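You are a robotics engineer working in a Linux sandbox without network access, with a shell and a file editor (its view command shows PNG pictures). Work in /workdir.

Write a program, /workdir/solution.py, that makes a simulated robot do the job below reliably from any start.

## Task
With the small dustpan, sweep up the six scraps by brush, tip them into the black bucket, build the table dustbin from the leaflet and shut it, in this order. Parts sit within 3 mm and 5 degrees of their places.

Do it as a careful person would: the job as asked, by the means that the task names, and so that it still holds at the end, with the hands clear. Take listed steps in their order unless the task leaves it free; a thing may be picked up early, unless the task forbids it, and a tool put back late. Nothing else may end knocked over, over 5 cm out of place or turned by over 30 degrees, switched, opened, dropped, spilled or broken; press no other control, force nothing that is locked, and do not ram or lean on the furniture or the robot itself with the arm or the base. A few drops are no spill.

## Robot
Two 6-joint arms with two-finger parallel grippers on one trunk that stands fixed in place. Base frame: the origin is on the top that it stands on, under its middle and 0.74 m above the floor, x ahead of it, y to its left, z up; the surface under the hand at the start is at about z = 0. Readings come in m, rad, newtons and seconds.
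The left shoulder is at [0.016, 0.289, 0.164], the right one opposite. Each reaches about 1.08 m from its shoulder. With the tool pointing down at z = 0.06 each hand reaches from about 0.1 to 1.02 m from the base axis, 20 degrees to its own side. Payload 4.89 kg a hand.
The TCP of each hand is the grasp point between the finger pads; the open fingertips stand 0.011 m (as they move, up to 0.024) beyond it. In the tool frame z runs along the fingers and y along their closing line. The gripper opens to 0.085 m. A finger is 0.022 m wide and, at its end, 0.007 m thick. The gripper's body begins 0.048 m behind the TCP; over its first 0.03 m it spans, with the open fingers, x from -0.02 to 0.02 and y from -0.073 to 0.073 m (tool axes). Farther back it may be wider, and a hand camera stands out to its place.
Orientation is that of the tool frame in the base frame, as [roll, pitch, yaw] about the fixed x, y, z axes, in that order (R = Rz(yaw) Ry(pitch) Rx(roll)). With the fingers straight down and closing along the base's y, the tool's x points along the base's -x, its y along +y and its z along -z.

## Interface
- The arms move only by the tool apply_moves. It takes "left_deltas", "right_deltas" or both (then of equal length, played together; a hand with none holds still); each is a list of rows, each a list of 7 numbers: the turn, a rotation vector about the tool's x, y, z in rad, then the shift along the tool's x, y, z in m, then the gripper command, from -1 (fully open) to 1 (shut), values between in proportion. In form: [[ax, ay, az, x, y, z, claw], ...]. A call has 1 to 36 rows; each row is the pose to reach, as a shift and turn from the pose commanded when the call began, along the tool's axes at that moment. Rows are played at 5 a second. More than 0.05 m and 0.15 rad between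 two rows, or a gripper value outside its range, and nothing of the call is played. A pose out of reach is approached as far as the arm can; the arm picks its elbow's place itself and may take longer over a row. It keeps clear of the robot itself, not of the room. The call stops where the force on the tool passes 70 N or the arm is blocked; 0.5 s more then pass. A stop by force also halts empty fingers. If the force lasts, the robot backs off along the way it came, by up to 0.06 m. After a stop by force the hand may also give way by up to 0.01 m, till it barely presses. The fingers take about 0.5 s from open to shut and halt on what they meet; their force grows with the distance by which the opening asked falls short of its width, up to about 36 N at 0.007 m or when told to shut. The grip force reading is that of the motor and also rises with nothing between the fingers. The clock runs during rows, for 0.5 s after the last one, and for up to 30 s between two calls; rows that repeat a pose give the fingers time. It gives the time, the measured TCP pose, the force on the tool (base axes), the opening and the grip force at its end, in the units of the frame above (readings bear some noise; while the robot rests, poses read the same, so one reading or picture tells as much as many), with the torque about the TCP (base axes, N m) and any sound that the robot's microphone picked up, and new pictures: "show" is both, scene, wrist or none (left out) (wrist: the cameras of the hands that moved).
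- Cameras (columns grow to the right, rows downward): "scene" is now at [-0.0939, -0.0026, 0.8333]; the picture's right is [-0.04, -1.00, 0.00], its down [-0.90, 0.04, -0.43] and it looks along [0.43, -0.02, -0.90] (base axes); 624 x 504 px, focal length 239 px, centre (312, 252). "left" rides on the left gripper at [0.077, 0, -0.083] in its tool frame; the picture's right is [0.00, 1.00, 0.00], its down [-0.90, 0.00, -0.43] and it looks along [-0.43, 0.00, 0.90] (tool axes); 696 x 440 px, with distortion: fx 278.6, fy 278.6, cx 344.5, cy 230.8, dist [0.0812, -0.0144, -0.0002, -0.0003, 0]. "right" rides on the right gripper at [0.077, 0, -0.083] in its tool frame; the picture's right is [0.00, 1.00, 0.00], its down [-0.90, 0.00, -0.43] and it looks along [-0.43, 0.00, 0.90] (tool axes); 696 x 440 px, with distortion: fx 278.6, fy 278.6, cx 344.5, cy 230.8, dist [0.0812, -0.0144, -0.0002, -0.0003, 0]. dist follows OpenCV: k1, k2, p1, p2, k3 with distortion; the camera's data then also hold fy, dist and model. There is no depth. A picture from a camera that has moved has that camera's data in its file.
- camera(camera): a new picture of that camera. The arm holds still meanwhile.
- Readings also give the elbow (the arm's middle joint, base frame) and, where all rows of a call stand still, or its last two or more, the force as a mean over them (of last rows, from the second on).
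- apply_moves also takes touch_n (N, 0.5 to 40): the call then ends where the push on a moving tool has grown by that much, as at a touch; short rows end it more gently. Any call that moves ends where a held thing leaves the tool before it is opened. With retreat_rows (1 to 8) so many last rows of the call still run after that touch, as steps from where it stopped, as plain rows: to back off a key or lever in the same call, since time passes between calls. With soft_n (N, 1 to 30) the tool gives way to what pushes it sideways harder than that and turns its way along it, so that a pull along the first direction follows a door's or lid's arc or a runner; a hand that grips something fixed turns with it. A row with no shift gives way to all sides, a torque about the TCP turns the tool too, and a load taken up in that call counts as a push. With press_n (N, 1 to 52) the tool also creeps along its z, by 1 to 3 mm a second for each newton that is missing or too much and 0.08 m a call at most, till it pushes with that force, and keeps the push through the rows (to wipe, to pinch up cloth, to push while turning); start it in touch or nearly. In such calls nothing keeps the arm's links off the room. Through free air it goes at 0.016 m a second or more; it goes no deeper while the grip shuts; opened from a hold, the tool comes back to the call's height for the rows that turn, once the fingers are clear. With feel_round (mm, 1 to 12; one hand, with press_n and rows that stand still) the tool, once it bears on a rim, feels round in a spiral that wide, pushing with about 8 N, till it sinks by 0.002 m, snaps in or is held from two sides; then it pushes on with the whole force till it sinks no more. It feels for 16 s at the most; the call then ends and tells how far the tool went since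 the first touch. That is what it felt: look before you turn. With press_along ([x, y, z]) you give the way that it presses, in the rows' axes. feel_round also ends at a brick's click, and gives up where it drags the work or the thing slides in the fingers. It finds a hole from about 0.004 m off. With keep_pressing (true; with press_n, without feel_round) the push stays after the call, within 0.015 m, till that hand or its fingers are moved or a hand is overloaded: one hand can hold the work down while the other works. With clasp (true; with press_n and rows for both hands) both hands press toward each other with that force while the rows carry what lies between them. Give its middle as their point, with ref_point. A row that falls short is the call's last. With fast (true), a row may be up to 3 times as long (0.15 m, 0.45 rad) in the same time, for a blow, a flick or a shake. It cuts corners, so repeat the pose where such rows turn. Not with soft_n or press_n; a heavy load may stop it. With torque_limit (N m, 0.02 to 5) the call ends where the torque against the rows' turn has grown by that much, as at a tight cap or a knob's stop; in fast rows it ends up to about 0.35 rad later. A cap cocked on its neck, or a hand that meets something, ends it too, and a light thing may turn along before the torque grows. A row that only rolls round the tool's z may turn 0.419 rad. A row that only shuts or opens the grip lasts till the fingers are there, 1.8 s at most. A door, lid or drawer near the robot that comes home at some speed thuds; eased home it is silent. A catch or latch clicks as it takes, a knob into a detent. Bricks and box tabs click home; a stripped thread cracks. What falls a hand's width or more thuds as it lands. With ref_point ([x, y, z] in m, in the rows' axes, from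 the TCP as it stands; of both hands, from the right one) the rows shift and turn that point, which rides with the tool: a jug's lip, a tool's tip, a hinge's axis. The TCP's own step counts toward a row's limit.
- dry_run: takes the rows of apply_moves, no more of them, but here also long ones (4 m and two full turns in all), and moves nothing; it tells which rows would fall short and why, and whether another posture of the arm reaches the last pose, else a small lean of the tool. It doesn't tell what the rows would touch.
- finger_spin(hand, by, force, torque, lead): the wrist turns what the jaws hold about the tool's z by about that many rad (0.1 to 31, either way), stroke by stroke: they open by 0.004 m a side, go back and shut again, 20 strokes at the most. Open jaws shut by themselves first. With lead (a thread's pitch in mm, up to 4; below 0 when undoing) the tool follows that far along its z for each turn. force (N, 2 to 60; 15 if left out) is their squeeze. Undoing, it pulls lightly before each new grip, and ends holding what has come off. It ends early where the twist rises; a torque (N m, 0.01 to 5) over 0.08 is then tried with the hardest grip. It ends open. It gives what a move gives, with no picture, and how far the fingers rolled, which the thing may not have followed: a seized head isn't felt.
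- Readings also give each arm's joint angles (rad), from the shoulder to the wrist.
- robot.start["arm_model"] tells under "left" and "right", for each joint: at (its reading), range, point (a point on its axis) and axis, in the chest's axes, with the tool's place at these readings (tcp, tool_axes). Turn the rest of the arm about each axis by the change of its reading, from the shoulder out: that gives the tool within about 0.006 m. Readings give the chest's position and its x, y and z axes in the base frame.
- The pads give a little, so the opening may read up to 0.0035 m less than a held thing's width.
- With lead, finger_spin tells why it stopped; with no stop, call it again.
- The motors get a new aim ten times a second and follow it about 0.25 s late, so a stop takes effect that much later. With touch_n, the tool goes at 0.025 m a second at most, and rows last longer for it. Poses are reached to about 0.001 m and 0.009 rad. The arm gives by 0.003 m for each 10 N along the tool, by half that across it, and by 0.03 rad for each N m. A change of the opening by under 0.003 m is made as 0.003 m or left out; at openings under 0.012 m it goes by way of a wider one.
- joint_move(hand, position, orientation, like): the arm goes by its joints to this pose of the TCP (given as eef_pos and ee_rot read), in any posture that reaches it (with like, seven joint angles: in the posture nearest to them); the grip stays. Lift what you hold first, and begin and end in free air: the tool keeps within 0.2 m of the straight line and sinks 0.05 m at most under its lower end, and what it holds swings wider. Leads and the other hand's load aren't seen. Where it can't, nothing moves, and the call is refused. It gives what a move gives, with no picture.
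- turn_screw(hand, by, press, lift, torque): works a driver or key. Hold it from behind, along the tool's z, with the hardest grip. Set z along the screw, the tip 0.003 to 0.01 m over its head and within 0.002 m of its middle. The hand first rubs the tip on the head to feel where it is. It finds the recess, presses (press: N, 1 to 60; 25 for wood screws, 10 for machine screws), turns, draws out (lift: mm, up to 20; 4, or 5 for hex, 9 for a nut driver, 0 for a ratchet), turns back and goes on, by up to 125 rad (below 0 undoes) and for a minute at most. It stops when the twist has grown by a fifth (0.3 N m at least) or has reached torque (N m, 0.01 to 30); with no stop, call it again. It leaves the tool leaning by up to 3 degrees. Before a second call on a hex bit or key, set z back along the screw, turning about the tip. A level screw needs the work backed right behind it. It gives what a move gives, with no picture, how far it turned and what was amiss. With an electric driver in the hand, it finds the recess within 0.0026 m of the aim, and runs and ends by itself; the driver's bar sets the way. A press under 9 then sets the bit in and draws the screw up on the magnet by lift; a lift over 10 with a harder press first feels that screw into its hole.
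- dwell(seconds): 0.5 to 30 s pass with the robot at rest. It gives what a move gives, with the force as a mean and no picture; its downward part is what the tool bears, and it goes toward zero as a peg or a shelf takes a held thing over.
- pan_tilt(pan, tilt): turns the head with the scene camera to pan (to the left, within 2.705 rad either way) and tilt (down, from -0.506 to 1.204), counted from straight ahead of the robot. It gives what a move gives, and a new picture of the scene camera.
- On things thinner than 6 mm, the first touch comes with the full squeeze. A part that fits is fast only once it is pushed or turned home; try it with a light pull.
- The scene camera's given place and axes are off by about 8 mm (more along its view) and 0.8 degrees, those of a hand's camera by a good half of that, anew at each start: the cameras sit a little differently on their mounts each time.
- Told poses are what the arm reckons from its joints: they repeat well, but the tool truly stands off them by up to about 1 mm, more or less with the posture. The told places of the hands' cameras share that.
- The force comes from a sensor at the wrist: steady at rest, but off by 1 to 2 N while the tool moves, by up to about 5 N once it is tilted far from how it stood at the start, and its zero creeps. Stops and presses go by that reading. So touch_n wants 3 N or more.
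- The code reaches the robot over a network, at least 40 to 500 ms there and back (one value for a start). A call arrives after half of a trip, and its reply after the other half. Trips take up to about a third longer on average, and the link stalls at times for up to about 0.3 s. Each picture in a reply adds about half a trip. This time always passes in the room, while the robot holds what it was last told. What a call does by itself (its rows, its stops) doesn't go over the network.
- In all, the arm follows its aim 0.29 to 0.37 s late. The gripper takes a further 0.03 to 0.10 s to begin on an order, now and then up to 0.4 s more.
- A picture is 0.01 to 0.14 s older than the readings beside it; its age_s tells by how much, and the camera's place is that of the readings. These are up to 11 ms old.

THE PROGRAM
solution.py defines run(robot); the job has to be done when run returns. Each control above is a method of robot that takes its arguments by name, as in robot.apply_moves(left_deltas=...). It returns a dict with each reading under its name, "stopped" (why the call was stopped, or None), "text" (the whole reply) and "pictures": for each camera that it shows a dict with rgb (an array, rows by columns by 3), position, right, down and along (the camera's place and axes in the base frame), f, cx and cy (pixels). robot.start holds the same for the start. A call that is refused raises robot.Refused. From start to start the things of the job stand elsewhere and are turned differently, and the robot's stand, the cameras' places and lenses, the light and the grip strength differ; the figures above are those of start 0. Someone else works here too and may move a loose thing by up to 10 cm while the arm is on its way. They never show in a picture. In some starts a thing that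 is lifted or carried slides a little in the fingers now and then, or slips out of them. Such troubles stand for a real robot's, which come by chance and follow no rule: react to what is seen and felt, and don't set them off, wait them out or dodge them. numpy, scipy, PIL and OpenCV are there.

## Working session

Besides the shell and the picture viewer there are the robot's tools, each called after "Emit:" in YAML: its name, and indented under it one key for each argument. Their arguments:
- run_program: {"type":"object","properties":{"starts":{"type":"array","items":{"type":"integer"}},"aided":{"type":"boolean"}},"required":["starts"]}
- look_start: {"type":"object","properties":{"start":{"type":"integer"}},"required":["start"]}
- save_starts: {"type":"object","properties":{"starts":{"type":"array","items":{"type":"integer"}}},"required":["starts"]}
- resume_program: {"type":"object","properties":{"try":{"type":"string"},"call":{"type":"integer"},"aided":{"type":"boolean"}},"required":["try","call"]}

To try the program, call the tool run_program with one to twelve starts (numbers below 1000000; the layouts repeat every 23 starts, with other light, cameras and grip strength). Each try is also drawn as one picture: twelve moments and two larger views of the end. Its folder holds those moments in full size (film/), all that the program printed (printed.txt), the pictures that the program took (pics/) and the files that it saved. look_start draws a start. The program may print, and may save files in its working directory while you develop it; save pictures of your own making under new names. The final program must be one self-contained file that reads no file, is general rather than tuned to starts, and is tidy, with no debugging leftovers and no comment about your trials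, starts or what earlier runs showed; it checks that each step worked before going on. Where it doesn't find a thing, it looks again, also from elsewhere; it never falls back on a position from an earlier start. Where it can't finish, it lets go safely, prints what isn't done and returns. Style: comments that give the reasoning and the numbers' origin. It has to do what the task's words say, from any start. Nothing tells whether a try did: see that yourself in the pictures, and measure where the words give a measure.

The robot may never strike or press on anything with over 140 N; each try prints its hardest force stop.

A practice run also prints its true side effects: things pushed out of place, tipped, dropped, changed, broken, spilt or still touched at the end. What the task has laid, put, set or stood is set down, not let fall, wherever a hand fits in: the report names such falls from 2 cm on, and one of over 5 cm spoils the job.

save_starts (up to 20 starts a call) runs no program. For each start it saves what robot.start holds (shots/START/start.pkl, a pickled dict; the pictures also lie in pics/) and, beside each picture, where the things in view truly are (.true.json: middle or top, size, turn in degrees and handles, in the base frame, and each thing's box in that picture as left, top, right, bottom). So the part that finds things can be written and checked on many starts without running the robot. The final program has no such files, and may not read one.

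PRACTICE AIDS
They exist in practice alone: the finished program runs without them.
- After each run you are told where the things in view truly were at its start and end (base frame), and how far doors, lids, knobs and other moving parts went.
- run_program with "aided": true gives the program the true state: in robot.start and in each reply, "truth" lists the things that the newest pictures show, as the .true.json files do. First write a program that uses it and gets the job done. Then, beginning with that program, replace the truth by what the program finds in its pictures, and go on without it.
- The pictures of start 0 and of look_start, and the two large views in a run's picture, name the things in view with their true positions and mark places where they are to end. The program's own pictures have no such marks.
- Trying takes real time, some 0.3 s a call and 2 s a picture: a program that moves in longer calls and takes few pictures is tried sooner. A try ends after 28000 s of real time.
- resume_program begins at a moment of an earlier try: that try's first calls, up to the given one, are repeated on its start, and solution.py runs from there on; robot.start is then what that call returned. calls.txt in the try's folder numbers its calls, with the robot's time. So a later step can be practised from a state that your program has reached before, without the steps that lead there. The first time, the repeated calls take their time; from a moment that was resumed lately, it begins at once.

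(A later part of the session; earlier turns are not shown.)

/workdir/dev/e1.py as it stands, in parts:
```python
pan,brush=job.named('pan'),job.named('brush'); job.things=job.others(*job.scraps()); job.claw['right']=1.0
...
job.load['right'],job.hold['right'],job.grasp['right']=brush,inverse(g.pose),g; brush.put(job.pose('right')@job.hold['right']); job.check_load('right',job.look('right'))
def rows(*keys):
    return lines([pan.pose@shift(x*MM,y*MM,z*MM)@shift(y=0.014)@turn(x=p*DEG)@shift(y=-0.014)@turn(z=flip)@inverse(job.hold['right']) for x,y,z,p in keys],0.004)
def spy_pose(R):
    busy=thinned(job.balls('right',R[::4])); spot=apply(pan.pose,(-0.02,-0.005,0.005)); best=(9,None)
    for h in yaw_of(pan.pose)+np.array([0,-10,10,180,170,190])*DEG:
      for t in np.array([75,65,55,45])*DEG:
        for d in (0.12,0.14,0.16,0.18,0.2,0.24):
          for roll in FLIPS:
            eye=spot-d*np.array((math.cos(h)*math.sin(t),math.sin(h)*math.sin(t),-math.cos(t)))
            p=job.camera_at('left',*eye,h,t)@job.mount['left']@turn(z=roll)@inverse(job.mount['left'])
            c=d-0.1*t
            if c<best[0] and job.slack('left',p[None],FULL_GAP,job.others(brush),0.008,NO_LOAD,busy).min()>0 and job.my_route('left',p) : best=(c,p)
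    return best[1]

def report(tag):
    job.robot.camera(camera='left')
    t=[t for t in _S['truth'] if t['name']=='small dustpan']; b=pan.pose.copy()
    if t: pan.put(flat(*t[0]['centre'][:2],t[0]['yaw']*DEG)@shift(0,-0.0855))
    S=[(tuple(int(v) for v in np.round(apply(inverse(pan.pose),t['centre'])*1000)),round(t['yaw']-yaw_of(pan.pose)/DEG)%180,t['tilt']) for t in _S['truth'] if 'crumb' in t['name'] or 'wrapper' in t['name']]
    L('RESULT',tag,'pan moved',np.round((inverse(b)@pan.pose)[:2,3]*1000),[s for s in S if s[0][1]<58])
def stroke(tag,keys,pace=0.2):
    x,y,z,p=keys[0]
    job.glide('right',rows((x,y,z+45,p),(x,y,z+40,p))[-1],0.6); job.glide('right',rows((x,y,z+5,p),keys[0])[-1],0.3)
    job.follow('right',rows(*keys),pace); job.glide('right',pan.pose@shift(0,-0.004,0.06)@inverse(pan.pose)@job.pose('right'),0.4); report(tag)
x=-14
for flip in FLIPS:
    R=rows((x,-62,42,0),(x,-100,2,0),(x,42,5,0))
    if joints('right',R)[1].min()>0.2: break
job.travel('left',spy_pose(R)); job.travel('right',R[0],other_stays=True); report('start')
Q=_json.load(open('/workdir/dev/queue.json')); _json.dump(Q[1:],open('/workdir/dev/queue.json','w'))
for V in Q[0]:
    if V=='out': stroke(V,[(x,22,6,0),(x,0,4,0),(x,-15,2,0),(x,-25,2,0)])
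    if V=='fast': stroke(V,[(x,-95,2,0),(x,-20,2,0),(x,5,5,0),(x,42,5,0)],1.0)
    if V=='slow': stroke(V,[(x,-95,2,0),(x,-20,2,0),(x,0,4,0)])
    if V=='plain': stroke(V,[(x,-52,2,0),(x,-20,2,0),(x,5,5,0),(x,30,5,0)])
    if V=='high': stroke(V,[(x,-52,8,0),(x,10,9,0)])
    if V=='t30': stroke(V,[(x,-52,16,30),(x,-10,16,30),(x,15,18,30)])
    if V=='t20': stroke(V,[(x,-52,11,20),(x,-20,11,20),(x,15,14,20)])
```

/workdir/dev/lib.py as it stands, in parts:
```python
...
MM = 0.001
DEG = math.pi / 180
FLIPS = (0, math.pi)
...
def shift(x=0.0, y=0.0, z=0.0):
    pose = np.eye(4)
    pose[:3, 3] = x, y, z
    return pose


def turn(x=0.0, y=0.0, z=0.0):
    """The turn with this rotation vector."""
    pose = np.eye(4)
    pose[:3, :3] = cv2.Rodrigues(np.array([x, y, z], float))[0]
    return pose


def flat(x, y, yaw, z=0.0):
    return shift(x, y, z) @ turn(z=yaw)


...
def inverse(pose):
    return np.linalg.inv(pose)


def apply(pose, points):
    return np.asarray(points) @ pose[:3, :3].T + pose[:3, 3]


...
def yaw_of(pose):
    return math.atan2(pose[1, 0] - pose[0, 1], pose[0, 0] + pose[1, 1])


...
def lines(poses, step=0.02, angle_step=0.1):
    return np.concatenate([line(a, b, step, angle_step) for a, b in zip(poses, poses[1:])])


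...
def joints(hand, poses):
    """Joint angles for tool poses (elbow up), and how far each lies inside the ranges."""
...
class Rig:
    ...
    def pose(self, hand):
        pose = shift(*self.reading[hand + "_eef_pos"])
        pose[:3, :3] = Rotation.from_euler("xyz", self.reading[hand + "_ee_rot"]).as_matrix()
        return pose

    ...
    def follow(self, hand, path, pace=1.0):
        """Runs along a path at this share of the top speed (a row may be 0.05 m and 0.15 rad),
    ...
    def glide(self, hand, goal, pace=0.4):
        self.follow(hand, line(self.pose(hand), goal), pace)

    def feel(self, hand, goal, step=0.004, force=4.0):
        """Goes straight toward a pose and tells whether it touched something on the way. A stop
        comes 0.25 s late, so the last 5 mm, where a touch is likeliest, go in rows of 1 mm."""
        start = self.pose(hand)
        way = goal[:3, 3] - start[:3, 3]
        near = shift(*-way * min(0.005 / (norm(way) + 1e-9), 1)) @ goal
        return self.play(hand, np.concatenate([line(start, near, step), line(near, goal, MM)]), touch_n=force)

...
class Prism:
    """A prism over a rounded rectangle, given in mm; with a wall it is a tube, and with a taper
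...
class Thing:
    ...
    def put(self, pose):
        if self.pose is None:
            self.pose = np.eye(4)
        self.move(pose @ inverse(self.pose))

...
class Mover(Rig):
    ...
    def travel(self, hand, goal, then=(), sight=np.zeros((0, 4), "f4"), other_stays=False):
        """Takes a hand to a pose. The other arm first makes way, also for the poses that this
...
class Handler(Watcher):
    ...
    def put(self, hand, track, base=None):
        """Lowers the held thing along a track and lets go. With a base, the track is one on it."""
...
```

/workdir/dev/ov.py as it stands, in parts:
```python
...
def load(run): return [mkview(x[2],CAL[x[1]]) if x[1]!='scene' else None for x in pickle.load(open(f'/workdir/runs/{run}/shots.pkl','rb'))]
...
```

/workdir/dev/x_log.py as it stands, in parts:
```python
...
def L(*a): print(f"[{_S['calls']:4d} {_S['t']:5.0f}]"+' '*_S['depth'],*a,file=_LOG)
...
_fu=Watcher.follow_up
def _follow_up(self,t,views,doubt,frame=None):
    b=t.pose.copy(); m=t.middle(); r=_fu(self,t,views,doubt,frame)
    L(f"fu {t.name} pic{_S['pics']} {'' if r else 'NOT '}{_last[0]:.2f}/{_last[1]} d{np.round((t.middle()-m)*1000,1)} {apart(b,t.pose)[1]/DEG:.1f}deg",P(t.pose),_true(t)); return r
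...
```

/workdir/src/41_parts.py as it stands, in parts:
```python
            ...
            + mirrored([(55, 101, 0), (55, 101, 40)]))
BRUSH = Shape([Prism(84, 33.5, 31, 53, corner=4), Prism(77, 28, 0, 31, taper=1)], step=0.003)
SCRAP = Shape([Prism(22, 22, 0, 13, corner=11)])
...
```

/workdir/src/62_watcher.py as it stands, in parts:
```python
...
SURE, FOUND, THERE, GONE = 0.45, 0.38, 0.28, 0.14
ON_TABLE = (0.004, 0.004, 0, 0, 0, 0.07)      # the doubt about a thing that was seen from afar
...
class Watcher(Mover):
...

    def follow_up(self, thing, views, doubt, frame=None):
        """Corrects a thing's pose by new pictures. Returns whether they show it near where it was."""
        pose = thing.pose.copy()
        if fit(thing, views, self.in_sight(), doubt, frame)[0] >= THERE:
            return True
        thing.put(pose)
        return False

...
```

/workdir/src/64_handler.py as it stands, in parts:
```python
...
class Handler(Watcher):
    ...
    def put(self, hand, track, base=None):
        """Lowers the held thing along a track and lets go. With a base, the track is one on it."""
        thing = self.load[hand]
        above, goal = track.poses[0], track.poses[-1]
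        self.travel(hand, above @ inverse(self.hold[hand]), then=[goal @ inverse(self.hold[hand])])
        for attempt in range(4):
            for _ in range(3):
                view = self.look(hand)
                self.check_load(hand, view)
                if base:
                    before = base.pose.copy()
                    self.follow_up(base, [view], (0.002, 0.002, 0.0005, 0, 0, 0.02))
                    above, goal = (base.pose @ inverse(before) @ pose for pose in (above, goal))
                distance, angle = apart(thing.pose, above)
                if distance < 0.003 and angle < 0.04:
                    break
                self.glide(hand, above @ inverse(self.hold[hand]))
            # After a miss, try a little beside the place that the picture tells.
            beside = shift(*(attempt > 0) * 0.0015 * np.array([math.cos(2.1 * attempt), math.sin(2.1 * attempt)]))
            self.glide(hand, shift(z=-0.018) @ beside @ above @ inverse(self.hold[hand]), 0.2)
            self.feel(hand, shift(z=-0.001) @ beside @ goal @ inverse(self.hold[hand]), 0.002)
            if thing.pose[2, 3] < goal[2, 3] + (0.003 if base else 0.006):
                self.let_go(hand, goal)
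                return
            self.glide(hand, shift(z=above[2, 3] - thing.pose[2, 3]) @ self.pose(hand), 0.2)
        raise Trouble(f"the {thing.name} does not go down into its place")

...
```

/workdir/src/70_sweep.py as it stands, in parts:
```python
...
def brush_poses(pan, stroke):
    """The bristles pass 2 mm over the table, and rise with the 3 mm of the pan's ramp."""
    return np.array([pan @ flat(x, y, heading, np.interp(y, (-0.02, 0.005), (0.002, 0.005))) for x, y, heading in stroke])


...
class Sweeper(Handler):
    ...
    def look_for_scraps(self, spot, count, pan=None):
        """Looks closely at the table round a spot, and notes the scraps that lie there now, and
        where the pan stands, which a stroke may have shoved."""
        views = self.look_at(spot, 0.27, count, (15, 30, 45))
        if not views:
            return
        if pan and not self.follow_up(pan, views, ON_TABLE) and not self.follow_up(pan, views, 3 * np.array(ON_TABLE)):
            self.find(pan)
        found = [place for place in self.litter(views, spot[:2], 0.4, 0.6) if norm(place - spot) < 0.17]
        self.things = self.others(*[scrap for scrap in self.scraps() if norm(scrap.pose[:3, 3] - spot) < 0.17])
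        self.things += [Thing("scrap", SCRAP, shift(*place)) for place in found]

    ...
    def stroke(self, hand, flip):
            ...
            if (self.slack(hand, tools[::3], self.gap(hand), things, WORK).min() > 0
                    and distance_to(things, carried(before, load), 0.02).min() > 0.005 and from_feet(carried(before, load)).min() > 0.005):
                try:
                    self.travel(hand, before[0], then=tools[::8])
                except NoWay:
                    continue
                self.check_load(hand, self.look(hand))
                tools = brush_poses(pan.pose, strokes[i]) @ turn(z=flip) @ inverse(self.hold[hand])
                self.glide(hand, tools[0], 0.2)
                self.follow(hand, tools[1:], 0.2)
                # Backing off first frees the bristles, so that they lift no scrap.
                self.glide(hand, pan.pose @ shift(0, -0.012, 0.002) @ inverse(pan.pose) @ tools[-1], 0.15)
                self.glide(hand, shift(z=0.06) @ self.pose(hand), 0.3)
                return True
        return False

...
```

Emit:
resume_program:
  try: "026_start5"
  call: 178
  aided: true

```text
start 5: the program ran to its end; ended at 523 s after 18 calls; force stops 0; side effects: desk brush is still touched; picture: runs/034_start5/film.png
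truly, at the start (base frame, m): small dustpan middle [0.195, -0.226, 0.02], turned -93.0 degrees; black bucket middle [0.323, 0.497, 0.057], turned 112.0 degrees; bin plinth middle [0.241, 0.092, 0.011], turned -156.0 degrees; small bag roll middle [0.534, -0.17, 0.013], turned -54.0 degrees; small bag roll middle [0.403, -0.121, 0.013], turned -145.0 degrees; charcoal pod middle [0.37, -0.044, 0.012], turned -15.0 degrees; liner hoop middle [0.41, 0.241, 0.006], turned -101.0 degrees; bin shell middle [0.238, 0.296, 0.069], turned -86.0 degrees; lid collar middle [0.563, 0.449, 0.018], turned 6.0 degrees; brush comb middle [0.356, 0.071, 0.011], turned -105.0 degrees; brush hook middle [0.381, 0.011, 0.012], turned 40.0 degrees; label clip middle [0.453, 0.072, 0.009], turned -20.0 degrees; table bin lid middle [0.556, 0.518, 0.085], turned to 96.0 degrees (shut 0.0, open 96.0); leaflet middle [0.614, 0.118, 0.133], turned -90.0 degrees; hand brush middle [0.435, -0.192, 0.042], turned -10.0 degrees; bristles middle [0.436, -0.184, 0.015], turned to -0.0 degrees (shut -45.0, open 45.0)
truly, at the end (base frame, m): small dustpan middle [0.358, -0.363, 0.02], turned -173.0 degrees; black bucket middle [0.541, -0.38, 0.057], turned 157.0 degrees; bin plinth middle [0.241, 0.092, 0.011], turned -156.0 degrees; small bag roll middle [0.534, -0.17, 0.013], turned -54.0 degrees; small bag roll middle [0.403, -0.121, 0.013], turned -145.0 degrees; charcoal pod middle [0.37, -0.044, 0.012], turned -15.0 degrees; liner hoop middle [0.41, 0.241, 0.006], turned -101.0 degrees; bin shell middle [0.239, 0.296, 0.069], turned -86.0 degrees; lid collar middle [0.563, 0.449, 0.018], turned 6.0 degrees; brush comb middle [0.356, 0.071, 0.011], turned -105.0 degrees; brush hook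 middle [0.381, 0.011, 0.012], turned 40.0 degrees; label clip middle [0.453, 0.072, 0.009], turned -20.0 degrees; hand brush middle [0.35, -0.256, 0.111], turned 18.0 degrees; bristles middle [0.347, -0.248, 0.084], turned to 0.1 degrees (shut -45.0, open 45.0); bristles middle [0.353, -0.264, 0.084], turned to -0.2 degrees (shut -45.0, open 45.0); paper crumb middle [0.37, -0.267, 0.007], turned 22.0 degrees
truly, parts that move: table bin lid turns from 0 (shut) to 96 (open) degrees: 96 at the start, 96 to 96 on the way, 96 at the end; bristles turns from -45 (shut) to 45 (open) degrees: -0 at the start, -0 to -0 on the way, -0 at the end; bristles turns from -45 (shut) to 45 (open) degrees: -0 at the start, -0 to -0 on the way, -0 at the end; bristles turns from -45 (shut) to 45 (open) degrees: -0 at the start, -0 to -0 on the way, -0 at the end; bristles turns from -45 (shut) to 45 (open) degrees: -0 at the start, -0 to -0 on the way, -0 at the end; bristles turns from -45 (shut) to 45 (open) degrees: -0 at the start, -0 to -0 on the way, -0 at the end; bristles turns from -45 (shut) to 45 (open) degrees: -0 at the start, -0 to -0 on the way, -0 at the end; bristles turns from -45 (shut) to 45 (open) degrees: -0 at the start, -0 to -0 on the way, -0 at the end
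```

Emit:
resume_program:
  try: "026_start5"
  call: 178
  aided: true

```text
start 5: the program ran to its end; ended at 525 s after 18 calls; force stops 0; side effects: desk brush is still touched; picture: runs/035_start5/film.png
truly, at the start (base frame, m): small dustpan middle [0.195, -0.226, 0.02], turned -93.0 degrees; black bucket middle [0.323, 0.497, 0.057], turned 112.0 degrees; bin plinth middle [0.241, 0.092, 0.011], turned -156.0 degrees; small bag roll middle [0.534, -0.17, 0.013], turned -54.0 degrees; small bag roll middle [0.403, -0.121, 0.013], turned -145.0 degrees; charcoal pod middle [0.37, -0.044, 0.012], turned -15.0 degrees; liner hoop middle [0.41, 0.241, 0.006], turned -101.0 degrees; bin shell middle [0.238, 0.296, 0.069], turned -86.0 degrees; lid collar middle [0.563, 0.449, 0.018], turned 6.0 degrees; brush comb middle [0.356, 0.071, 0.011], turned -105.0 degrees; brush hook middle [0.381, 0.011, 0.012], turned 40.0 degrees; label clip middle [0.453, 0.072, 0.009], turned -20.0 degrees; table bin lid middle [0.556, 0.518, 0.085], turned to 96.0 degrees (shut 0.0, open 96.0); leaflet middle [0.614, 0.118, 0.133], turned -90.0 degrees; hand brush middle [0.435, -0.192, 0.042], turned -10.0 degrees; bristles middle [0.436, -0.184, 0.015], turned to -0.0 degrees (shut -45.0, open 45.0)
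truly, at the end (base frame, m): small dustpan middle [0.358, -0.38, 0.02], turned -175.0 degrees; black bucket middle [0.541, -0.38, 0.057], turned 157.0 degrees; bin plinth middle [0.241, 0.092, 0.011], turned -156.0 degrees; small bag roll middle [0.534, -0.17, 0.013], turned -54.0 degrees; small bag roll middle [0.403, -0.121, 0.013], turned -145.0 degrees; charcoal pod middle [0.37, -0.044, 0.012], turned -15.0 degrees; liner hoop middle [0.41, 0.241, 0.006], turned -101.0 degrees; bin shell middle [0.239, 0.296, 0.069], turned -86.0 degrees; lid collar middle [0.563, 0.449, 0.018], turned 6.0 degrees; brush comb middle [0.356, 0.071, 0.011], turned -105.0 degrees; brush hook middle [0.381, 0.011, 0.012], turned 40.0 degrees; label clip middle [0.453, 0.072, 0.009], turned -20.0 degrees; hand brush middle [0.354, -0.271, 0.11], turned 15.0 degrees; bristles middle [0.352, -0.263, 0.083], turned to 0.1 degrees (shut -45.0, open 45.0); bristles middle [0.356, -0.279, 0.083], turned to -0.3 degrees (shut -45.0, open 45.0); paper crumb middle [0.372, -0.284, 0.007], turned 19.0 degrees
truly, parts that move: table bin lid turns from 0 (shut) to 96 (open) degrees: 96 at the start, 96 to 96 on the way, 96 at the end; bristles turns from -45 (shut) to 45 (open) degrees: -0 at the start, -0 to -0 on the way, -0 at the end; bristles turns from -45 (shut) to 45 (open) degrees: -0 at the start, -0 to -0 on the way, -0 at the end; bristles turns from -45 (shut) to 45 (open) degrees: -0 at the start, -0 to -0 on the way, -0 at the end; bristles turns from -45 (shut) to 45 (open) degrees: -0 at the start, -0 to -0 on the way, -0 at the end; bristles turns from -45 (shut) to 45 (open) degrees: -0 at the start, -0 to -0 on the way, -0 at the end; bristles turns from -45 (shut) to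 45 (open) degrees: -0 at the start, -0 to -0 on the way, -0 at the end; bristles turns from -45 (shut) to 45 (open) degrees: -0 at the start, -0 to -0 on the way, -0 at the end
```

```bash
cd /workdir && for r in 032 033 034 035; do grep -v 'fu brush' runs/${r}_start5/log.txt | cut -c1-200; done; cat dev/queue.json
```

```text
[  59   503] RESULT start pan moved [-1. -3.] [((-25, -10, 7), 17, 0)]
[  64   512] RESULT out pan moved [0. 0.] [((-25, -47, 7), 179, 0)]
[  69   521] RESULT fast pan moved [-5. 60.] [((-18, -10, 7), 18, 0)]
[  59   503] RESULT start pan moved [-1. -3.] [((-25, -10, 7), 17, 0)]
[  64   512] RESULT out pan moved [0. 0.] [((-25, -47, 7), 176, 0)]
[  69   523] RESULT slow pan moved [-2. 20.] [((-24, -9, 7), 8, 0)]
[  59   503] RESULT start pan moved [-1. -3.] [((-25, -10, 7), 17, 0)]
[  64   512] RESULT high pan moved [0. 0.] [((-26, -9, 7), 3, 0)]
[  69   523] RESULT plain pan moved [-3. 47.] [((-24, -8, 7), 15, 0)]
[  59   503] RESULT start pan moved [-1. -3.] [((-25, -10, 7), 17, 0)]
[  64   513] RESULT t30 pan moved [-1. 15.] [((-23, -10, 7), 9, 0)]
[  69   524] RESULT plain pan moved [-2. 49.] [((-22, -9, 7), 14, 0)]
[]
```

```bash
cd /workdir && python3 - <<'EOF'
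s=open('dev/e1.py').read()
s=s[:s.index('def rows(')]+'''
job.hold['right']=job.hold['right']@shift(z=0.0025)
def rows(*keys):
    return lines([pan.pose@shift(k[0]*MM,k[1]*MM,k[2]*MM)@turn(z=(k[4] if len(k)>4 else 0)*DEG)@shift(y=0.014)@turn(x=k[3]*DEG)@shift(y=-0.014)@turn(z=flip)@inverse(job.hold['right']) for k in keys],0.004)
'''+s[s.index('def spy_pose('):s.index('def report(')]+'''
def report(tag):
    global x,Y
    job.robot.camera(camera='left')
    t=[t for t in _S['truth'] if t['name']=='small dustpan']; b=pan.pose.copy()
    if t: pan.put(flat(*t[0]['centre'][:2],t[0]['yaw']*DEG)@shift(0,-0.0855))
    S=[(tuple(int(v) for v in np.round(apply(inverse(pan.pose),t['centre'])*1000)),round(t['yaw']-yaw_of(pan.pose)/DEG)%180,t['tilt']) for t in _S['truth'] if 'crumb' in t['name'] or 'wrapper' in t['name']]
    S=[s for s in S if s[0][1]<58]
    L('RESULT',tag,'pan moved',np.round((inverse(b)@pan.pose)[:2,3]*1000),S)
    if S: x,Y=S[0][0][:2]
    return S and Y>-3
def stroke(tag,keys,pace=0.2):
    k=keys[0]
    job.glide('right',rows((k[0],k[1],k[2]+45,*k[3:]),(k[0],k[1],k[2]+40,*k[3:]))[-1],0.8); job.glide('right',rows((k[0],k[1],k[2]+5,*k[3:]),k)[-1],0.3)
    job.follow('right',rows(*keys),pace); F=np.round(job.reading['right_force'],1); job.glide('right',pan.pose@shift(0,-0.004,0.06)@inverse(pan.pose)@job.pose('right'),0.4); return report(f'{tag} {F}')
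x=-14
for flip in FLIPS:
    R=rows((x,-62,42,0),(x,-100,2,0),(x,42,5,0))
    if joints('right',R)[1].min()>0.2: break
job.travel('left',spy_pose(R)); job.travel('right',R[0],other_stays=True); report('start')
Q=_json.load(open('/workdir/dev/queue.json')); _json.dump(Q[1:],open('/workdir/dev/queue.json','w'))
for V in Q[0]:
    c=max(min(x,12),-12)
    if V=='out': stroke(V,[(c,22,4,0),(c,0,3,0),(c,-15,1,0),(c,-18,1,0)]); continue
    if V=='low': ok=stroke(V,[(c,Y-42,0.5,0),(c,-20,0.5,0),(c,-8,1.5,0)])
    if V=='end': ok=stroke(V,[(x,Y-62,1,0,-90*sgn),(x,-45,1,0,-90*sgn),(x,-35,1.5,0,-90*sgn)] if (sgn:=1 if joints('right',rows((x,-62,9,0,-90),(x,-60,9,0,-90)))[1].min()>0.1 else -1) else 0)
    if V=='ang': ok=stroke(V,[(x-28,Y-33,1,0,-40),(x,Y,1,0,-40),(x+18,Y+22,2,0,-40),(x+30,Y+36,3,0,-40)])
    if V=='fwd': ok=stroke(V,[(c,Y-75,6,10),(c,Y-45,2,10),(c,-20,2,10),(c,-5,3,10)])
    if V=='t20': ok=stroke(V,[(c,Y-42,9,20),(c,-20,9,20),(c,10,12,20)])
    if ok: break
'''
open('dev/e1.py','w').write(s)
import json; json.dump([['low','fwd','out','ang','end','t20']],open('dev/queue.json','w'))
EOF
```

```text
(no output)
```

Emit:
resume_program:
  try: "026_start5"
  call: 178
  aided: true

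```text
start 5: the program ran to its end; ended at 512 s after 13 calls; force stops 0; side effects: desk brush is still touched; picture: runs/036_start5/film.png
truly, at the start (base frame, m): small dustpan middle [0.195, -0.226, 0.02], turned -93.0 degrees; black bucket middle [0.323, 0.497, 0.057], turned 112.0 degrees; bin plinth middle [0.241, 0.092, 0.011], turned -156.0 degrees; small bag roll middle [0.534, -0.17, 0.013], turned -54.0 degrees; small bag roll middle [0.403, -0.121, 0.013], turned -145.0 degrees; charcoal pod middle [0.37, -0.044, 0.012], turned -15.0 degrees; liner hoop middle [0.41, 0.241, 0.006], turned -101.0 degrees; bin shell middle [0.238, 0.296, 0.069], turned -86.0 degrees; lid collar middle [0.563, 0.449, 0.018], turned 6.0 degrees; brush comb middle [0.356, 0.071, 0.011], turned -105.0 degrees; brush hook middle [0.381, 0.011, 0.012], turned 40.0 degrees; label clip middle [0.453, 0.072, 0.009], turned -20.0 degrees; table bin lid middle [0.556, 0.518, 0.085], turned to 96.0 degrees (shut 0.0, open 96.0); leaflet middle [0.614, 0.118, 0.133], turned -90.0 degrees; hand brush middle [0.435, -0.192, 0.042], turned -10.0 degrees; bristles middle [0.436, -0.184, 0.015], turned to -0.0 degrees (shut -45.0, open 45.0)
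truly, at the end (base frame, m): small dustpan middle [0.357, -0.316, 0.02], turned -163.0 degrees; black bucket middle [0.541, -0.38, 0.057], turned 157.0 degrees; bin plinth middle [0.241, 0.092, 0.011], turned -156.0 degrees; small bag roll middle [0.534, -0.17, 0.013], turned -54.0 degrees; small bag roll middle [0.403, -0.121, 0.013], turned -145.0 degrees; charcoal pod middle [0.37, -0.044, 0.012], turned -15.0 degrees; liner hoop middle [0.41, 0.241, 0.006], turned -101.0 degrees; bin shell middle [0.239, 0.296, 0.069], turned -86.0 degrees; lid collar middle [0.563, 0.449, 0.018], turned 6.0 degrees; brush comb middle [0.356, 0.071, 0.011], turned -105.0 degrees; brush hook middle [0.381, 0.011, 0.012], turned 40.0 degrees; label clip middle [0.453, 0.072, 0.009], turned -20.0 degrees; hand brush middle [0.336, -0.221, 0.104], turned 18.0 degrees; bristles middle [0.333, -0.212, 0.077], turned to -0.0 degrees (shut -45.0, open 45.0); bristles middle [0.338, -0.229, 0.077], turned to -0.1 degrees (shut -45.0, open 45.0); paper crumb middle [0.358, -0.239, 0.008], turned 42.0 degrees
truly, parts that move: table bin lid turns from 0 (shut) to 96 (open) degrees: 96 at the start, 96 to 96 on the way, 96 at the end; bristles turns from -45 (shut) to 45 (open) degrees: -0 at the start, -0 to -0 on the way, -0 at the end; bristles turns from -45 (shut) to 45 (open) degrees: -0 at the start, -0 to -0 on the way, -0 at the end; bristles turns from -45 (shut) to 45 (open) degrees: -0 at the start, -0 to -0 on the way, -0 at the end; bristles turns from -45 (shut) to 45 (open) degrees: -0 at the start, -0 to -0 on the way, -0 at the end; bristles turns from -45 (shut) to 45 (open) degrees: -0 at the start, -0 to -0 on the way, -0 at the end; bristles turns from -45 (shut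) to 45 (open) degrees: -0 at the start, -0 to -0 on the way, -0 at the end; bristles turns from -45 (shut) to 45 (open) degrees: -0 at the start, -0 to -0 on the way, -0 at the end
```

```bash
cd /workdir && ./lg | cut -c1-200
```

```text
[  52     0] fu brush pic16 0.52/123 d[ 0.6  0.7 -3.1] 0.4deg (-168.4 -611.8 441.1 y30 t0.4)  | true-mid [-1. -1. 18.] y30.0 t0
[  59   502] RESULT start pan moved [-1. -3.] [((-25, -10, 7), 17, 0)]
[  64   511] RESULT low [ 0.5  0.8 -0.7] pan moved [-1.  0.] [((-23, 12, 8), 25, 6)]
```

```bash
cd /workdir
python3 - <<'EOF'
import re
def sub(f,a,b):
    s=open(f).read(); assert s.count(a)==1,(f,a,s.count(a)); open(f,'w').write(s.replace(a,b))
sub('src/70_sweep.py','''    """The bristles pass 2 mm over the table, and rise with the 3 mm of the pan's ramp."""
    return np.array([pan @ flat(x, y, heading, np.interp(y, (-0.02, 0.005), (0.002, 0.005))) for x, y, heading in stroke])''',
'''    """The bristles skim the table, and rise with the 3 mm of the pan's ramp."""
    return np.array([pan @ flat(x, y, heading, np.interp(y, (-0.017, 0.005), (0.0005, 0.004))) for x, y, heading in stroke])''')
sub('src/70_sweep.py','''                self.glide(hand, tools[0], 0.2)
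                self.follow(hand, tools[1:], 0.2)
''','''                # Bristles that are a few mm too high wedge a scrap against the lip, so the table is felt for.
                self.glide(hand, shift(z=0.006) @ tools[0], 0.2)
                if self.feel(hand, shift(z=-0.005) @ tools[0], MM, 3):
                    tools = shift(z=self.pose(hand)[2, 3] + 0.0005 - tools[0][2, 3]) @ tools
                self.glide(hand, tools[0], 0.2)
                self.follow(hand, tools[1:], 0.2)
''')
sub('src/70_sweep.py','''not self.follow_up(pan, views, ON_TABLE) and not self.follow_up(pan, views, 3 * np.array(ON_TABLE)):''','''not self.follow_up(pan, views, ON_TABLE, least=SURE):''')
sub('src/62_watcher.py','def follow_up(self, thing, views, doubt, frame=None):','def follow_up(self, thing, views, doubt, frame=None, least=THERE):')
sub('src/62_watcher.py','frame)[0] >= THERE:','frame)[0] >= least:')
sub('src/41_parts.py','Prism(84, 33.5, 31, 53, corner=4)','Prism(84, 33.5, 31, 51.5, corner=4)')
sub('src/64_handler.py','self.feel(hand, shift(z=-0.001) @ beside @ goal','self.feel(hand, shift(z=-0.004) @ beside @ goal')
sub('dev/x_log.py','def _follow_up(self,t,views,doubt,frame=None):','def _follow_up(self,t,views,doubt,frame=None,**k):')
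sub('dev/x_log.py','r=_fu(self,t,views,doubt,frame)','r=_fu(self,t,views,doubt,frame,**k)')
EOF
cat src/50_sight.py src/54_search.py
```

```text
# ---------------------------------------------------------------------------------------
# Things and pictures.
# ---------------------------------------------------------------------------------------

class Thing:
    """A shape at a pose. Riders are the things that move with it."""

    def __init__(self, name, shape, pose=None):
        self.name, self.shape, self.pose = name, shape, pose
        self.riders = []
        self.loose = name in KINDS      # it lies about and may be moved, by the robot or by someone else

    def group(self):
        return [self] + [thing for rider in self.riders for thing in rider.group()]

    def move(self, motion):
        for thing in self.group():
            thing.pose = motion @ thing.pose

    def put(self, pose):
        if self.pose is None:
            self.pose = np.eye(4)
        self.move(pose @ inverse(self.pose))

    def middle(self):
        return apply(self.pose, self.shape.middle)

    def lowest(self):
        return apply(self.pose, self.shape.skin)[:, 2].min()

    def twin(self, pose=None):
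        """A copy without riders, which stays where it is put."""
        return Thing(self.name, self.shape, (self.pose if pose is None else pose).copy())

    def points(self):
        """Points about 10 mm apart all over the thing and its riders."""
        points = np.concatenate([apply(thing.pose, thing.shape.skin) for thing in self.group()])
        own = apply(inverse(self.pose), points)
        return points[np.unique(np.rint(own / 0.008), axis=0, return_index=True)[1]]

    def distance(self, points):
        return self.shape.distance(apply(inverse(self.pose), points))

    def room(self, points):
        """How far points lie, seen from above, from the box round the thing."""
        corners = apply(self.pose, self.shape.skin)[:, :2] @ turn(z=yaw_of(self.pose))[:2, :2]
        middle, half = (corners.max(0) + corners.min(0)) / 2, np.ptp(corners, axis=0) / 2
        return outside(*np.moveaxis(np.abs(points[..., :2] @ turn(z=yaw_of(self.pose))[:2, :2] - middle) - half, -1, 0))


def distance_to(things, points, within):
    """Distance of points (..., xyz) from the nearest thing, exact up to the given distance."""
    flat_points = points.reshape(-1, 3)
    least = np.full(len(flat_points), within, "f4")
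    for thing in things:
        local = (flat_points - thing.pose[:3, 3]) @ thing.pose[:3, :3]
        near = np.flatnonzero(((local > thing.shape.low - within) & (local < thing.shape.high + within)).all(1))
        if len(near):
            least[near] = np.minimum(least[near], thing.shape.distance(local[near]))
    return least.reshape(points.shape[:-1])


def hidden(points, eye, things):
    """Which of the points the things hide from an eye; found by stepping along the rays."""
    length = norm(eye - points)
    rays = (eye - points) / length[:, None]
    result = np.zeros(len(points), bool)
    for thing in things:
        along = dot(thing.middle() - points, rays)
        chord = np.sqrt(np.maximum(thing.shape.radius ** 2 - dot(thing.middle() - points, thing.middle() - points) + along ** 2, 0))
        at, end = np.maximum(along - chord, 1.2 * MM), np.minimum(along + chord, length)
        start, way = apply(inverse(thing.pose), points), rays @ thing.pose[:3, :3]
        for count in range(30):
            live = np.flatnonzero((at < end) & ~result)
            if not len(live):
                break
            gap = thing.shape.distance(start[live] + at[live, None] * way[live])
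            result[live] = gap < -0.05 * MM
            at[live] += np.maximum(gap, min(0.6 + 0.3 * count, 2.5) * MM)
    return result


def shaded(points, eye, balls):
    """Which of the points the balls (x, y, z, radius) hide from an eye."""
    length, centres = norm(points - eye)[:, None], balls[:, :3] - eye
    along = (points - eye) @ centres.T / length
    return ((dot(centres, centres) - along ** 2 < balls[:, 3] ** 2) & (along > 0) & (along < length)).any(1)


class View:
    """A picture with its camera (x right, y down, z along), the fingers in front of it and the
    balls (x, y, z, radius) round the rest of the robot."""

    def __init__(self, picture, camera, fingers, body):
        self.rgb, self.camera, self.fingers, self.body = picture["rgb"], camera, [fingers], body
        self.lens = np.array([[picture["f"], 0, picture["cx"]], [0, picture.get("fy", picture["f"]), picture["cy"]], [0, 0, 1]])
        self.bend = np.array(picture.get("dist", [0.0] * 5), float)

    def tones(self):
        """Brightness and two colour axes as logarithms, so that shade changes only the first."""
        red, green, blue = cv2.split(np.log(cv2.GaussianBlur(self.rgb.astype("f4"), (0, 0), 0.7) + 12))
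        return cv2.merge([(red + 2 * green + blue) / 4, red - green, (red + green) / 2 - blue])

    def free(self):
        """The pixels that the fingers leave free, with 8 px to spare."""
        coarse = np.stack(np.meshgrid(*(np.arange(2, size, 4) for size in self.rgb.shape[1::-1])), -1)
        far = apply(self.camera, 0.25 * self.rays(coarse))
        covered = hidden(far, self.camera[:3, 3], self.fingers).reshape(coarse.shape[:2]).astype("u1")
        return 1 - cv2.resize(cv2.dilate(covered, np.ones((5, 5))), self.rgb.shape[1::-1])

    def bare(self):
        """The free pixels that show no other part of the robot either."""
        coarse = np.stack(np.meshgrid(*(np.arange(2, size, 4) for size in self.rgb.shape[1::-1])), -1)
        covered = shaded(apply(self.camera, self.rays(coarse)), self.camera[:3, 3], self.body + (0, 0, 0, 0.012))
        return self.free * (1 - cv2.resize(covered.reshape(coarse.shape[:2]).astype("u1"), self.rgb.shape[1::-1]))

    def table_tint(self):
        """Most of what lies before the robot at table height is bare table."""
        pixels = self.pixels(np.mgrid[0:0.6:0.01, -0.62:0.62:0.01, 0:1].T.reshape(-1, 3))
        columns, rows = pixels[self.inside(pixels)].astype(int).T
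        return np.median(self.tones[rows, columns, 1:][self.bare[rows, columns] > 0], 0)

    def pixels(self, points):
        """Where points show; those behind the camera get a place far outside the picture."""
        x, y, z = np.moveaxis((points - self.camera[:3, 3]) @ self.camera[:3, :3], -1, 0)
        x, y = x / np.maximum(z, 1e-4), y / np.maximum(z, 1e-4)
        k1, k2, p1, p2 = self.bend[:4]
        r2 = np.minimum(x * x + y * y, 3)
        gain = 1 + k1 * r2 + k2 * r2 * r2
        bent = np.stack([x * gain + 2 * p1 * x * y + p2 * (r2 + 2 * x * x), y * gain + p1 * (r2 + 2 * y * y) + 2 * p2 * x * y], -1)
        return np.where(z[..., None] > 0.01, bent * np.diag(self.lens)[:2] + self.lens[:2, 2], -1e4)

    def inside(self, pixels, border=4):
        return ((pixels > border) & (pixels < np.array(self.rgb.shape[1::-1]) - 1 - border)).all(-1)

    def rays(self, pixels):
        """Unit directions, in the camera's frame, through these pixels."""
        plane = cv2.undistortPoints(np.asarray(pixels, float).reshape(-1, 1, 2), self.lens, self.bend)[:, 0]
        rays = np.column_stack([plane, np.ones(len(plane))])
        return rays / norm(rays)[:, None]

    def edges(self, group, others):
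        """The points and directions of the group's edges that this view can see."""
        eye, points, tangents = self.camera[:3, 3], [], []
        for thing in group:
            point, normal = apply(thing.pose, thing.shape.points), thing.shape.normals @ thing.pose[:3, :3].T
            tangent = thing.shape.tangents @ thing.pose[:3, :3].T
            across = np.cross(tangent, eye - point)
            # A rounded corner makes an edge only where the ray grazes it (its lines are 8 degrees apart).
            keep = np.abs(dot(normal, eye - point)) < math.sin(4 * DEG) * norm(across)
            keep &= self.inside(self.pixels(point)) & (norm(across) > 0.25 * norm(eye - point))
            points.append(point[keep])
            tangents.append(tangent[keep])
        points, tangents = np.concatenate(points), np.concatenate(tangents)
        seen = ~hidden(points, eye, group + [thing for thing in others if thing not in group] + self.fingers)
        seen &= ~shaded(points, eye, self.body)
        return points[seen], tangents[seen]


def sample(image, pixels, order=cv2.INTER_LINEAR):
    return cv2.remap(image, pixels.astype("f4"), None, order, borderMode=cv2.BORDER_REPLICATE)


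PROFILE_STEP = 0.5    # pixels between the samples across an edge
FAINT_EDGE = 0.025    # the change of tone a pixel that counts half: some four times the grain


def edge_profiles(view, points, tangents, frame, reach):
    """For each edge point: the picture's edges across it, as weighted peaks, and how many
    pixels the point goes across its edge with each of the frame's six motions."""
    pixels = view.pixels(points)
    along = view.pixels(points + 1e-4 * tangents) - pixels
    along /= norm(along)[:, None] + 1e-12
    across = along[:, ::-1] * [1, -1]
    slope = np.stack([dot(view.pixels(points + 1e-4 * axis) - pixels, across) / 1e-4 for axis in frame[:3, :3].T], 1)
    levers = np.hstack([slope, np.cross(apply(inverse(frame), points), slope)])
    offsets = np.arange(-reach - 2, reach + 3) * PROFILE_STEP
    spots = pixels[:, None] + offsets[:, None] * across[:, None]
    tones = sum(sample(view.tones, spots + side * along[:, None], cv2.INTER_CUBIC) for side in (-1.2, 0, 1.2)) / 3
    change = norm(tones[:, 2:] - tones[:, :-2])
    before, here, after = change[:, :-2], change[:, 1:-1], change[:, 2:]
    weights = np.where((here > before) & (here >= after), here ** 2 / (here ** 2 + FAINT_EDGE ** 2), 0)
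    places = offsets[2:-2] + PROFILE_STEP * np.clip((after - before) / (2 * (2 * here - before - after) + 1e-9), -0.5, 0.5)
    return weights, places, levers


def best_motion(weights, places, levers, doubt, search):
    """The motion, in units of doubt, that lays the most edge points on edges of the picture:
    first by drawing many and narrowing down on the best, then by least squares."""
    levers, reach, rows = levers * doubt, weights.shape[1] // 2, np.arange(len(weights))
    motion, scatter = np.zeros(6), np.eye(6)
    for _ in range(6 if search else 0):
        blur = np.clip(0.3 * np.sqrt(np.mean(dot(levers @ scatter, levers @ scatter))), 0.6, 3.0)
        bell = -0.5 * (np.arange(-int(4 * blur), int(4 * blur) + 1)[None] * PROFILE_STEP / blur) ** 2
        worth = np.exp(ndimage.grey_dilation(np.log(weights + 1e-3), structure=bell, mode="nearest"))
        worth -= worth.mean(1, keepdims=True)
        worth[:, [0, -1]] = 0
        drawn = motion + RANDOM.standard_normal((400, 6)) @ scatter.T
        drawn[0] = motion
        some = rows[::1 + len(rows) // 500]
        column = np.clip(np.rint(drawn @ levers[some].T / PROFILE_STEP).astype(int) + reach, 0, 2 * reach)
        order = np.argsort(0.003 * dot(drawn, drawn) - worth[some, column].mean(1))
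        motion, elite = drawn[order[0]], drawn[order[:30]] - drawn[order[0]]
        scatter = np.linalg.cholesky(elite.T @ elite / len(elite) + 1e-6 * np.eye(6))
    for blur in (1.0, 0.8, 0.7, 0.6, 0.6):
        misses = places - (levers @ motion)[:, None]
        support = weights * np.exp(-0.5 * (misses / blur) ** 2)
        nearest = support.argmax(1)
        weight, miss = support[rows, nearest], misses[rows, nearest]
        # Neighbouring points err alike, so that ten of them count as one reading good to 0.5 px.
        normal = 0.4 * levers.T @ (weight[:, None] * levers) + np.eye(6)
        motion = motion + np.linalg.solve(normal, 0.4 * levers.T @ (weight * miss) - motion)
    return motion * doubt, weight


def fit(thing, views, others, doubt, frame=None, rounds=3):
    """Moves a thing, with its riders, to where its edges lie on those of the pictures. The doubt
    tells how far off it may be along and about the frame's axes (upright at its middle, if
    none is given). Returns the share of its visible edges that were met, and their count."""
    frame = shift(*thing.middle()) if frame is None else frame
    doubt, share, count = np.array(doubt, float), 0.0, 0
    for number in range(rounds):
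        seen = [(view, *view.edges(thing.group(), others)) for view in views]
        seen = [entry for entry in seen if len(entry[1]) > 5]
        if not seen:
            return 0.0, 0
        nearest = min(norm(view.camera[:3, 3] - points).min() for view, points, _ in seen)
        swing_px = 280 / nearest * (doubt[:3].max() + thing.shape.radius * doubt[3:].max())
        reach = int(np.clip(2 * swing_px, 4, 40) / PROFILE_STEP)
        found = [edge_profiles(view, points, tangents, frame, reach) for view, points, tangents in seen]
        motion, weight = best_motion(*(np.concatenate(part) for part in zip(*found)), doubt, search=number < 2)
        thing.move(frame @ nudge(motion) @ inverse(frame))
        frame = frame @ nudge(motion)
        doubt, share, count = doubt * 0.4, weight.mean(), len(weight)
    return share, count


# ---------------------------------------------------------------------------------------
# Searching. Pictures from several places are laid over each other in a level plane: what
# really lies at that height coincides, and all else blurs.
# ---------------------------------------------------------------------------------------

class Chart:
    """A part of the table (middle, size and cell in m) as these views show it."""

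    def __init__(self, views, middle, size, cell):
        counts = [fft.next_fast_len(math.ceil(length / cell)) for length in np.broadcast_to(size, 2)]
        axes = [centre + (np.arange(count) - count // 2) * cell for centre, count in zip(middle, counts)]
        self.views, self.cell = views, cell
        self.grid = np.stack(np.meshgrid(*axes, [0.0], indexing="ij"), -1)[:, :, 0].astype("f4")
        self.spectra = {}

    def layers(self, height, bare=False):
        """For each view: the view, its tones in the plane at this height, and where they count."""
        for view in self.views:
            pixels = view.pixels(self.grid + height * UP)
            valid = view.inside(pixels) & (sample(view.bare if bare else view.free, pixels, cv2.INTER_NEAREST) > 0)
            if valid.any():
                yield view, sample(view.tones, pixels), valid

    def spectrum(self, height):
        """The Fourier transform of the edges at this height. An edge is a complex number with
        twice its angle, so that its two sides add up while clutter cancels."""
        if height not in self.spectra:
            total, count = np.zeros(self.grid.shape[:2], "c8"), 1.0
            for _, tones, valid in self.layers(height):
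                gx, gy = (cv2.Sobel(tones, -1, *order, scale=1 / 8) for order in ((0, 1), (1, 0)))
                xx, xy, yy = dot(gx, gx), dot(gx, gy), dot(gy, gy)
                total += valid * (yy - xx - 2j * xy) / (xx + yy + (1.3 * FAINT_EDGE) ** 2)
                count = count + valid
            self.spectra[height] = fft.fft2(ndimage.gaussian_filter(total / count, 0.7).astype("c8"))
        return self.spectra[height]

    def places(self, shape, rest, yaws, count):
        """The likeliest places, as (score, pose), of a shape that lies in this rest."""
        thing = Thing("", shape, rest)
        points, tangents = apply(rest, shape.points), shape.tangents @ rest[:3, :3].T
        eyes = [(x * shape.radius, y * shape.radius, 0.45) for x, y in ((-1.5, 0), (1.5, 0), (0, -1.5), (0, 1.5))]
        weight = sum(1.0 - hidden(points, np.array(eye), [thing]) for eye in eyes)
        weight *= (np.abs(tangents[:, 2]) < 0.3) & (np.abs(shape.normals @ rest[2, :3]) < 0.08)
        level = np.rint(points[:, 2] / (2 * self.cell)).astype(int)
        levels = sorted(set(level), key=lambda k: -weight[level == k].sum())[:3]
        weight /= weight[np.isin(level, levels)].sum()
        best, best_yaw = np.full(self.grid.shape[:2], -1.0, "f4"), np.zeros(self.grid.shape[:2])
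        for yaw in yaws:
            cells = np.rint(apply(turn(z=yaw), points)[:, :2] / self.cell).astype(int) % best.shape
            edge = weight * np.exp(2j * (np.arctan2(tangents[:, 1], tangents[:, 0]) + yaw))
            product = 0
            for k in levels:
                stamp = np.zeros(best.shape, "c8")
                np.add.at(stamp, tuple(cells[level == k].T), edge[level == k])
                height = round(np.average(points[level == k, 2], weights=weight[level == k] + 1e-9), 3)
                product = product + self.spectrum(height) * fft.fft2(stamp).conj()
            score = fft.ifft2(product).real
            best_yaw[score > best] = yaw
            best = np.maximum(best, score)
        return [(best[cell], flat(*self.grid[cell][:2], best_yaw[cell]) @ rest)
                for cell in peaks(best, min(shape.radius / 2, 0.03) / self.cell)[:count]]

    def spots(self, tint, count):
        """Where patches of this tint lie, the clearest first. Glare pales a colour but keeps
        its hue, so only the direction away from grey is judged."""
        total, seen = np.zeros(self.grid.shape[:2], "f4"), 1.0
        hue = (np.array(tint) - GREY) / norm(np.array(tint) - GREY)
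        for view, tones, valid in self.layers(0.02, bare=True):
            colour = tones[..., 1:] - view.table_tint - GREY
            along, off = colour @ hue, colour @ [hue[1], -hue[0]]
            total += valid * np.clip(along / norm(np.array(tint) - GREY) * 4 - 2, 0, 1) * (np.abs(off) < 0.2 * along)
            seen = seen + valid
        score = ndimage.gaussian_filter(total / seen, 0.006 / self.cell)
        return [self.grid[cell] for cell in peaks(score, 0.02 / self.cell)[:count] if score[cell] > 0.08]

    def oddness(self, things, height, where):
        """How much each cell differs in tint or grain from the surface round it (0 to 1; shade
        changes neither). Only cells in "where" count."""
        points, scores = self.grid[::2, ::2].reshape(-1, 3), [np.full(where.shape, np.nan)]

        def mean(values, weight, sigma):
            weight = weight.astype("f4")[..., None]
            total = cv2.GaussianBlur(np.dstack([values * weight, weight]), (0, 0), sigma / self.cell)
            return total[..., :-1] / (total[..., -1:] + 1e-6)

        for view, tones, valid in self.layers(height, bare=True):
            shown = (valid & where)[::2, ::2].ravel()
            shown[shown] = ~hidden(points[shown] + (height - 0.002) * UP, view.camera[:3, 3], things)
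            shown = cv2.erode(shown.reshape(where[::2, ::2].shape).astype("u1"), np.ones((3, 3)))
            valid = cv2.resize(shown, where.shape[::-1], interpolation=cv2.INTER_NEAREST) > 0
            plain = valid
            for _ in range(3):
                stain = norm(mean(tones[..., 1:] - mean(tones[..., 1:], plain, 0.018), valid, 0.002))
                plain = valid * np.where(stain < 0.04, 1, 0.01)
            grain = np.abs(mean(tones[..., :1] - mean(tones[..., :1], valid, 0.004), valid, 0.001))[..., 0]
            score = mean(np.minimum(stain / 0.12 + grain / 0.3, 1)[..., None], valid, 0.002)[..., 0]
            scores.append(np.where(valid, score, np.nan))
        count = np.isfinite(scores).sum(0)
        median = np.take_along_axis(np.sort(scores, 0), np.maximum(count - 1, 0)[None] // 2, 0)[0]
        return np.nan_to_num(median)

    def footprints(self, things, spare):
        """The cells that lie under these things, or less than "spare" from that."""
        covered = np.zeros(self.grid.shape[:2], "u1")
        for thing in things:
            for outline in thing.shape.footprints:
                cells = (apply(thing.pose, outline) - self.grid[0, 0])[:, 1::-1] / self.cell
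                cv2.fillConvexPoly(covered, cv2.convexHull(np.rint(cells).astype("i4")), 1)
        return ndimage.distance_transform_edt(covered == 0) * self.cell <= spare if covered.any() else covered > 0

    def litter(self, table, things, least):
        """Where scraps lie on the table, the clearest first, down to the least clearness given."""
        where = (np.abs(apply(inverse(table.pose), self.grid)[..., :2]) < (0.38, 0.63)).all(-1) & (self.grid[..., 0] > 0.01)
        where &= ~self.footprints([thing for thing in things if thing.lowest() < 0.02], 0.003)
        where &= from_feet(self.grid) > 0.02      # the shade round them
        # A scrap is some 18 mm across: this blur leaves it at about 0.8, and a stray edge at 0.3.
        score = ndimage.gaussian_filter(self.oddness(things, 0.006, where), 0.004 / self.cell)
        return [self.grid[cell].astype(float) for cell in peaks(score, 0.008 / self.cell) if score[cell] > least]


GREY = np.array([-0.07, -0.2])      # the tint of a grey thing, counted from that of the table


def peaks(score, spacing):
    """The cells that are highest within this many cells, the highest first."""
    cells = np.argwhere((score == ndimage.maximum_filter(score, 2 * int(spacing) + 1)) & (score > 0))
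    return sorted(map(tuple, cells), key=lambda cell: -score[cell])


def resting(shape, attitude):
    """The pose in which a shape lies on the table in this attitude, with its middle over the origin."""
    return shift(*-apply(attitude, shape.middle)[:2], -apply(attitude, shape.skin)[:, 2].min()) @ attitude


def clip_attitudes(shape):
    """A clip can lie on either side, or on any long face of the hull round its profile."""
    corners = cv2.convexHull(np.concatenate([shape.skin, shape.points])[:, ::2].astype("f4") / MM)[:, 0]
    corners = cv2.approxPolyDP(corners, 1.0, True)[:, 0]
    faces = [b - a for a, b in zip(corners, np.roll(corners, -1, 0)) if norm(b - a) > 9]
    return [turn(y=math.atan2(z, x)) for x, z in faces] + [turn(x=side * math.pi / 2) for side in (-1, 1)]


class Kind:
    """How to find a kind of thing: its attitudes on the table, the turn about its z after which
    it looks the same, and for the small ones the tint, counted from that of the table."""

    def __init__(self, shape, period, attitudes=(np.eye(4),), tint=None):
        self.shape, self.period, self.tint = shape, period * DEG, tint
        self.rests = [resting(shape, attitude) for attitude in attitudes]


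# In the order in which they are looked for: the plainest first, which then claim their places.
KINDS = {"shell": Kind(SHELL, 180), "bucket": Kind(BUCKET, 180), "hoop": Kind(HOOP, 180), "plinth": Kind(PLINTH, 180),
         "collar": Kind(COLLAR, 360), "pan": Kind(PAN, 360), "brush": Kind(BRUSH, 180),
         "roll": Kind(ROLL, 180, tint=(-0.45, -0.11)), "pod": Kind(POD, 5, tint=(0.09, 0.64)),
         "comb": Kind(COMB, 360, clip_attitudes(COMB), (0.43, 0.72)),
         "hook": Kind(HOOK, 360, clip_attitudes(HOOK), (-0.53, -0.77)),
         "label": Kind(LABEL, 360, clip_attitudes(LABEL), (0.8, 0.4))}


def best_views(views, point, count=6):
    """The nearest views that show a point."""
    showing = [view for view in views if view.inside(view.pixels(point), 15)
               and view.free[tuple(view.pixels(point).astype(int)[::-1])]]
    return sorted(showing, key=lambda view: norm(view.camera[:3, 3] - point))[:count]


def locate(thing, chart, others):
    """Puts a thing where it suits the chart's views best. Returns the share of its edges that
    were met there, and how much lower that is for the next best, different pose."""
    kind, candidates = KINDS[thing.name], []

    def vacant(point):
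        return all(norm(other.middle()[:2] - point[:2]) > min(0.4 * other.shape.radius, 0.035) for other in others)

    if kind.tint:
        for spot in [spot for spot in chart.spots(kind.tint, 8) if vacant(spot)][:1]:
            views = best_views(chart.views, spot + 0.01 * UP, 4)
            for rest, yaw in itertools.product(kind.rests, np.arange(0, kind.period - 1e-6, 30 * DEG)):
                thing.put(flat(*spot[:2], yaw) @ rest)
                share, _ = fit(thing, views, others, (0.005, 0.005, 0, 0, 0, 0.18), rounds=1)
                candidates.append((share, thing.pose.copy()))
    else:
        # A shape that is nearly the same after half a turn is tried both ways.
        for yaws in np.arange(0, kind.period - 1e-6, 5 * DEG).reshape(-1, 36):
            places = chart.places(kind.shape, kind.rests[0], yaws, 10)
            candidates += [place for place in places if vacant(apply(place[1], kind.shape.middle))][:4]
    fits = []
    for _, pose in sorted(candidates, key=lambda place: -place[0])[:12]:
        thing.put(pose)
        share, _ = fit(thing, best_views(chart.views, thing.middle()), others, (0.004, 0.004, 0, 0, 0, 0.1))
        fits.append((share, thing.pose.copy()))
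    if not fits:
        return 0.0, 0.0
    share, pose = max(fits, key=lambda entry: entry[0])
    rivals = [rival for rival, other in fits if not same_place(thing.name, pose, other, 0.012, 0.4)]
    # It may lean on something; that is believed only if it suits the pictures clearly better.
    thing.put(pose)
    leaning, _ = fit(thing, best_views(chart.views, thing.middle()), others, (0.004, 0.004, 0.003, 0.06, 0.06, 0.05), rounds=4)
    if leaning < share + 0.08 or tilt_of(thing.pose @ inverse(pose)) < 3 * DEG:
        thing.put(pose)
        leaning = share
    return leaning, leaning - max(rivals, default=0.0)


def same_place(name, a, b, distance, angle):
    """Whether two poses of a kind of thing are alike, its symmetry allowed for."""
    middle, period, between = KINDS[name].shape.middle, KINDS[name].period, inverse(a) @ b
    return (norm(apply(a, middle) - apply(b, middle)) < distance
            and max(tilt_of(between), abs(wrap(yaw_of(between), period))) < angle)
```

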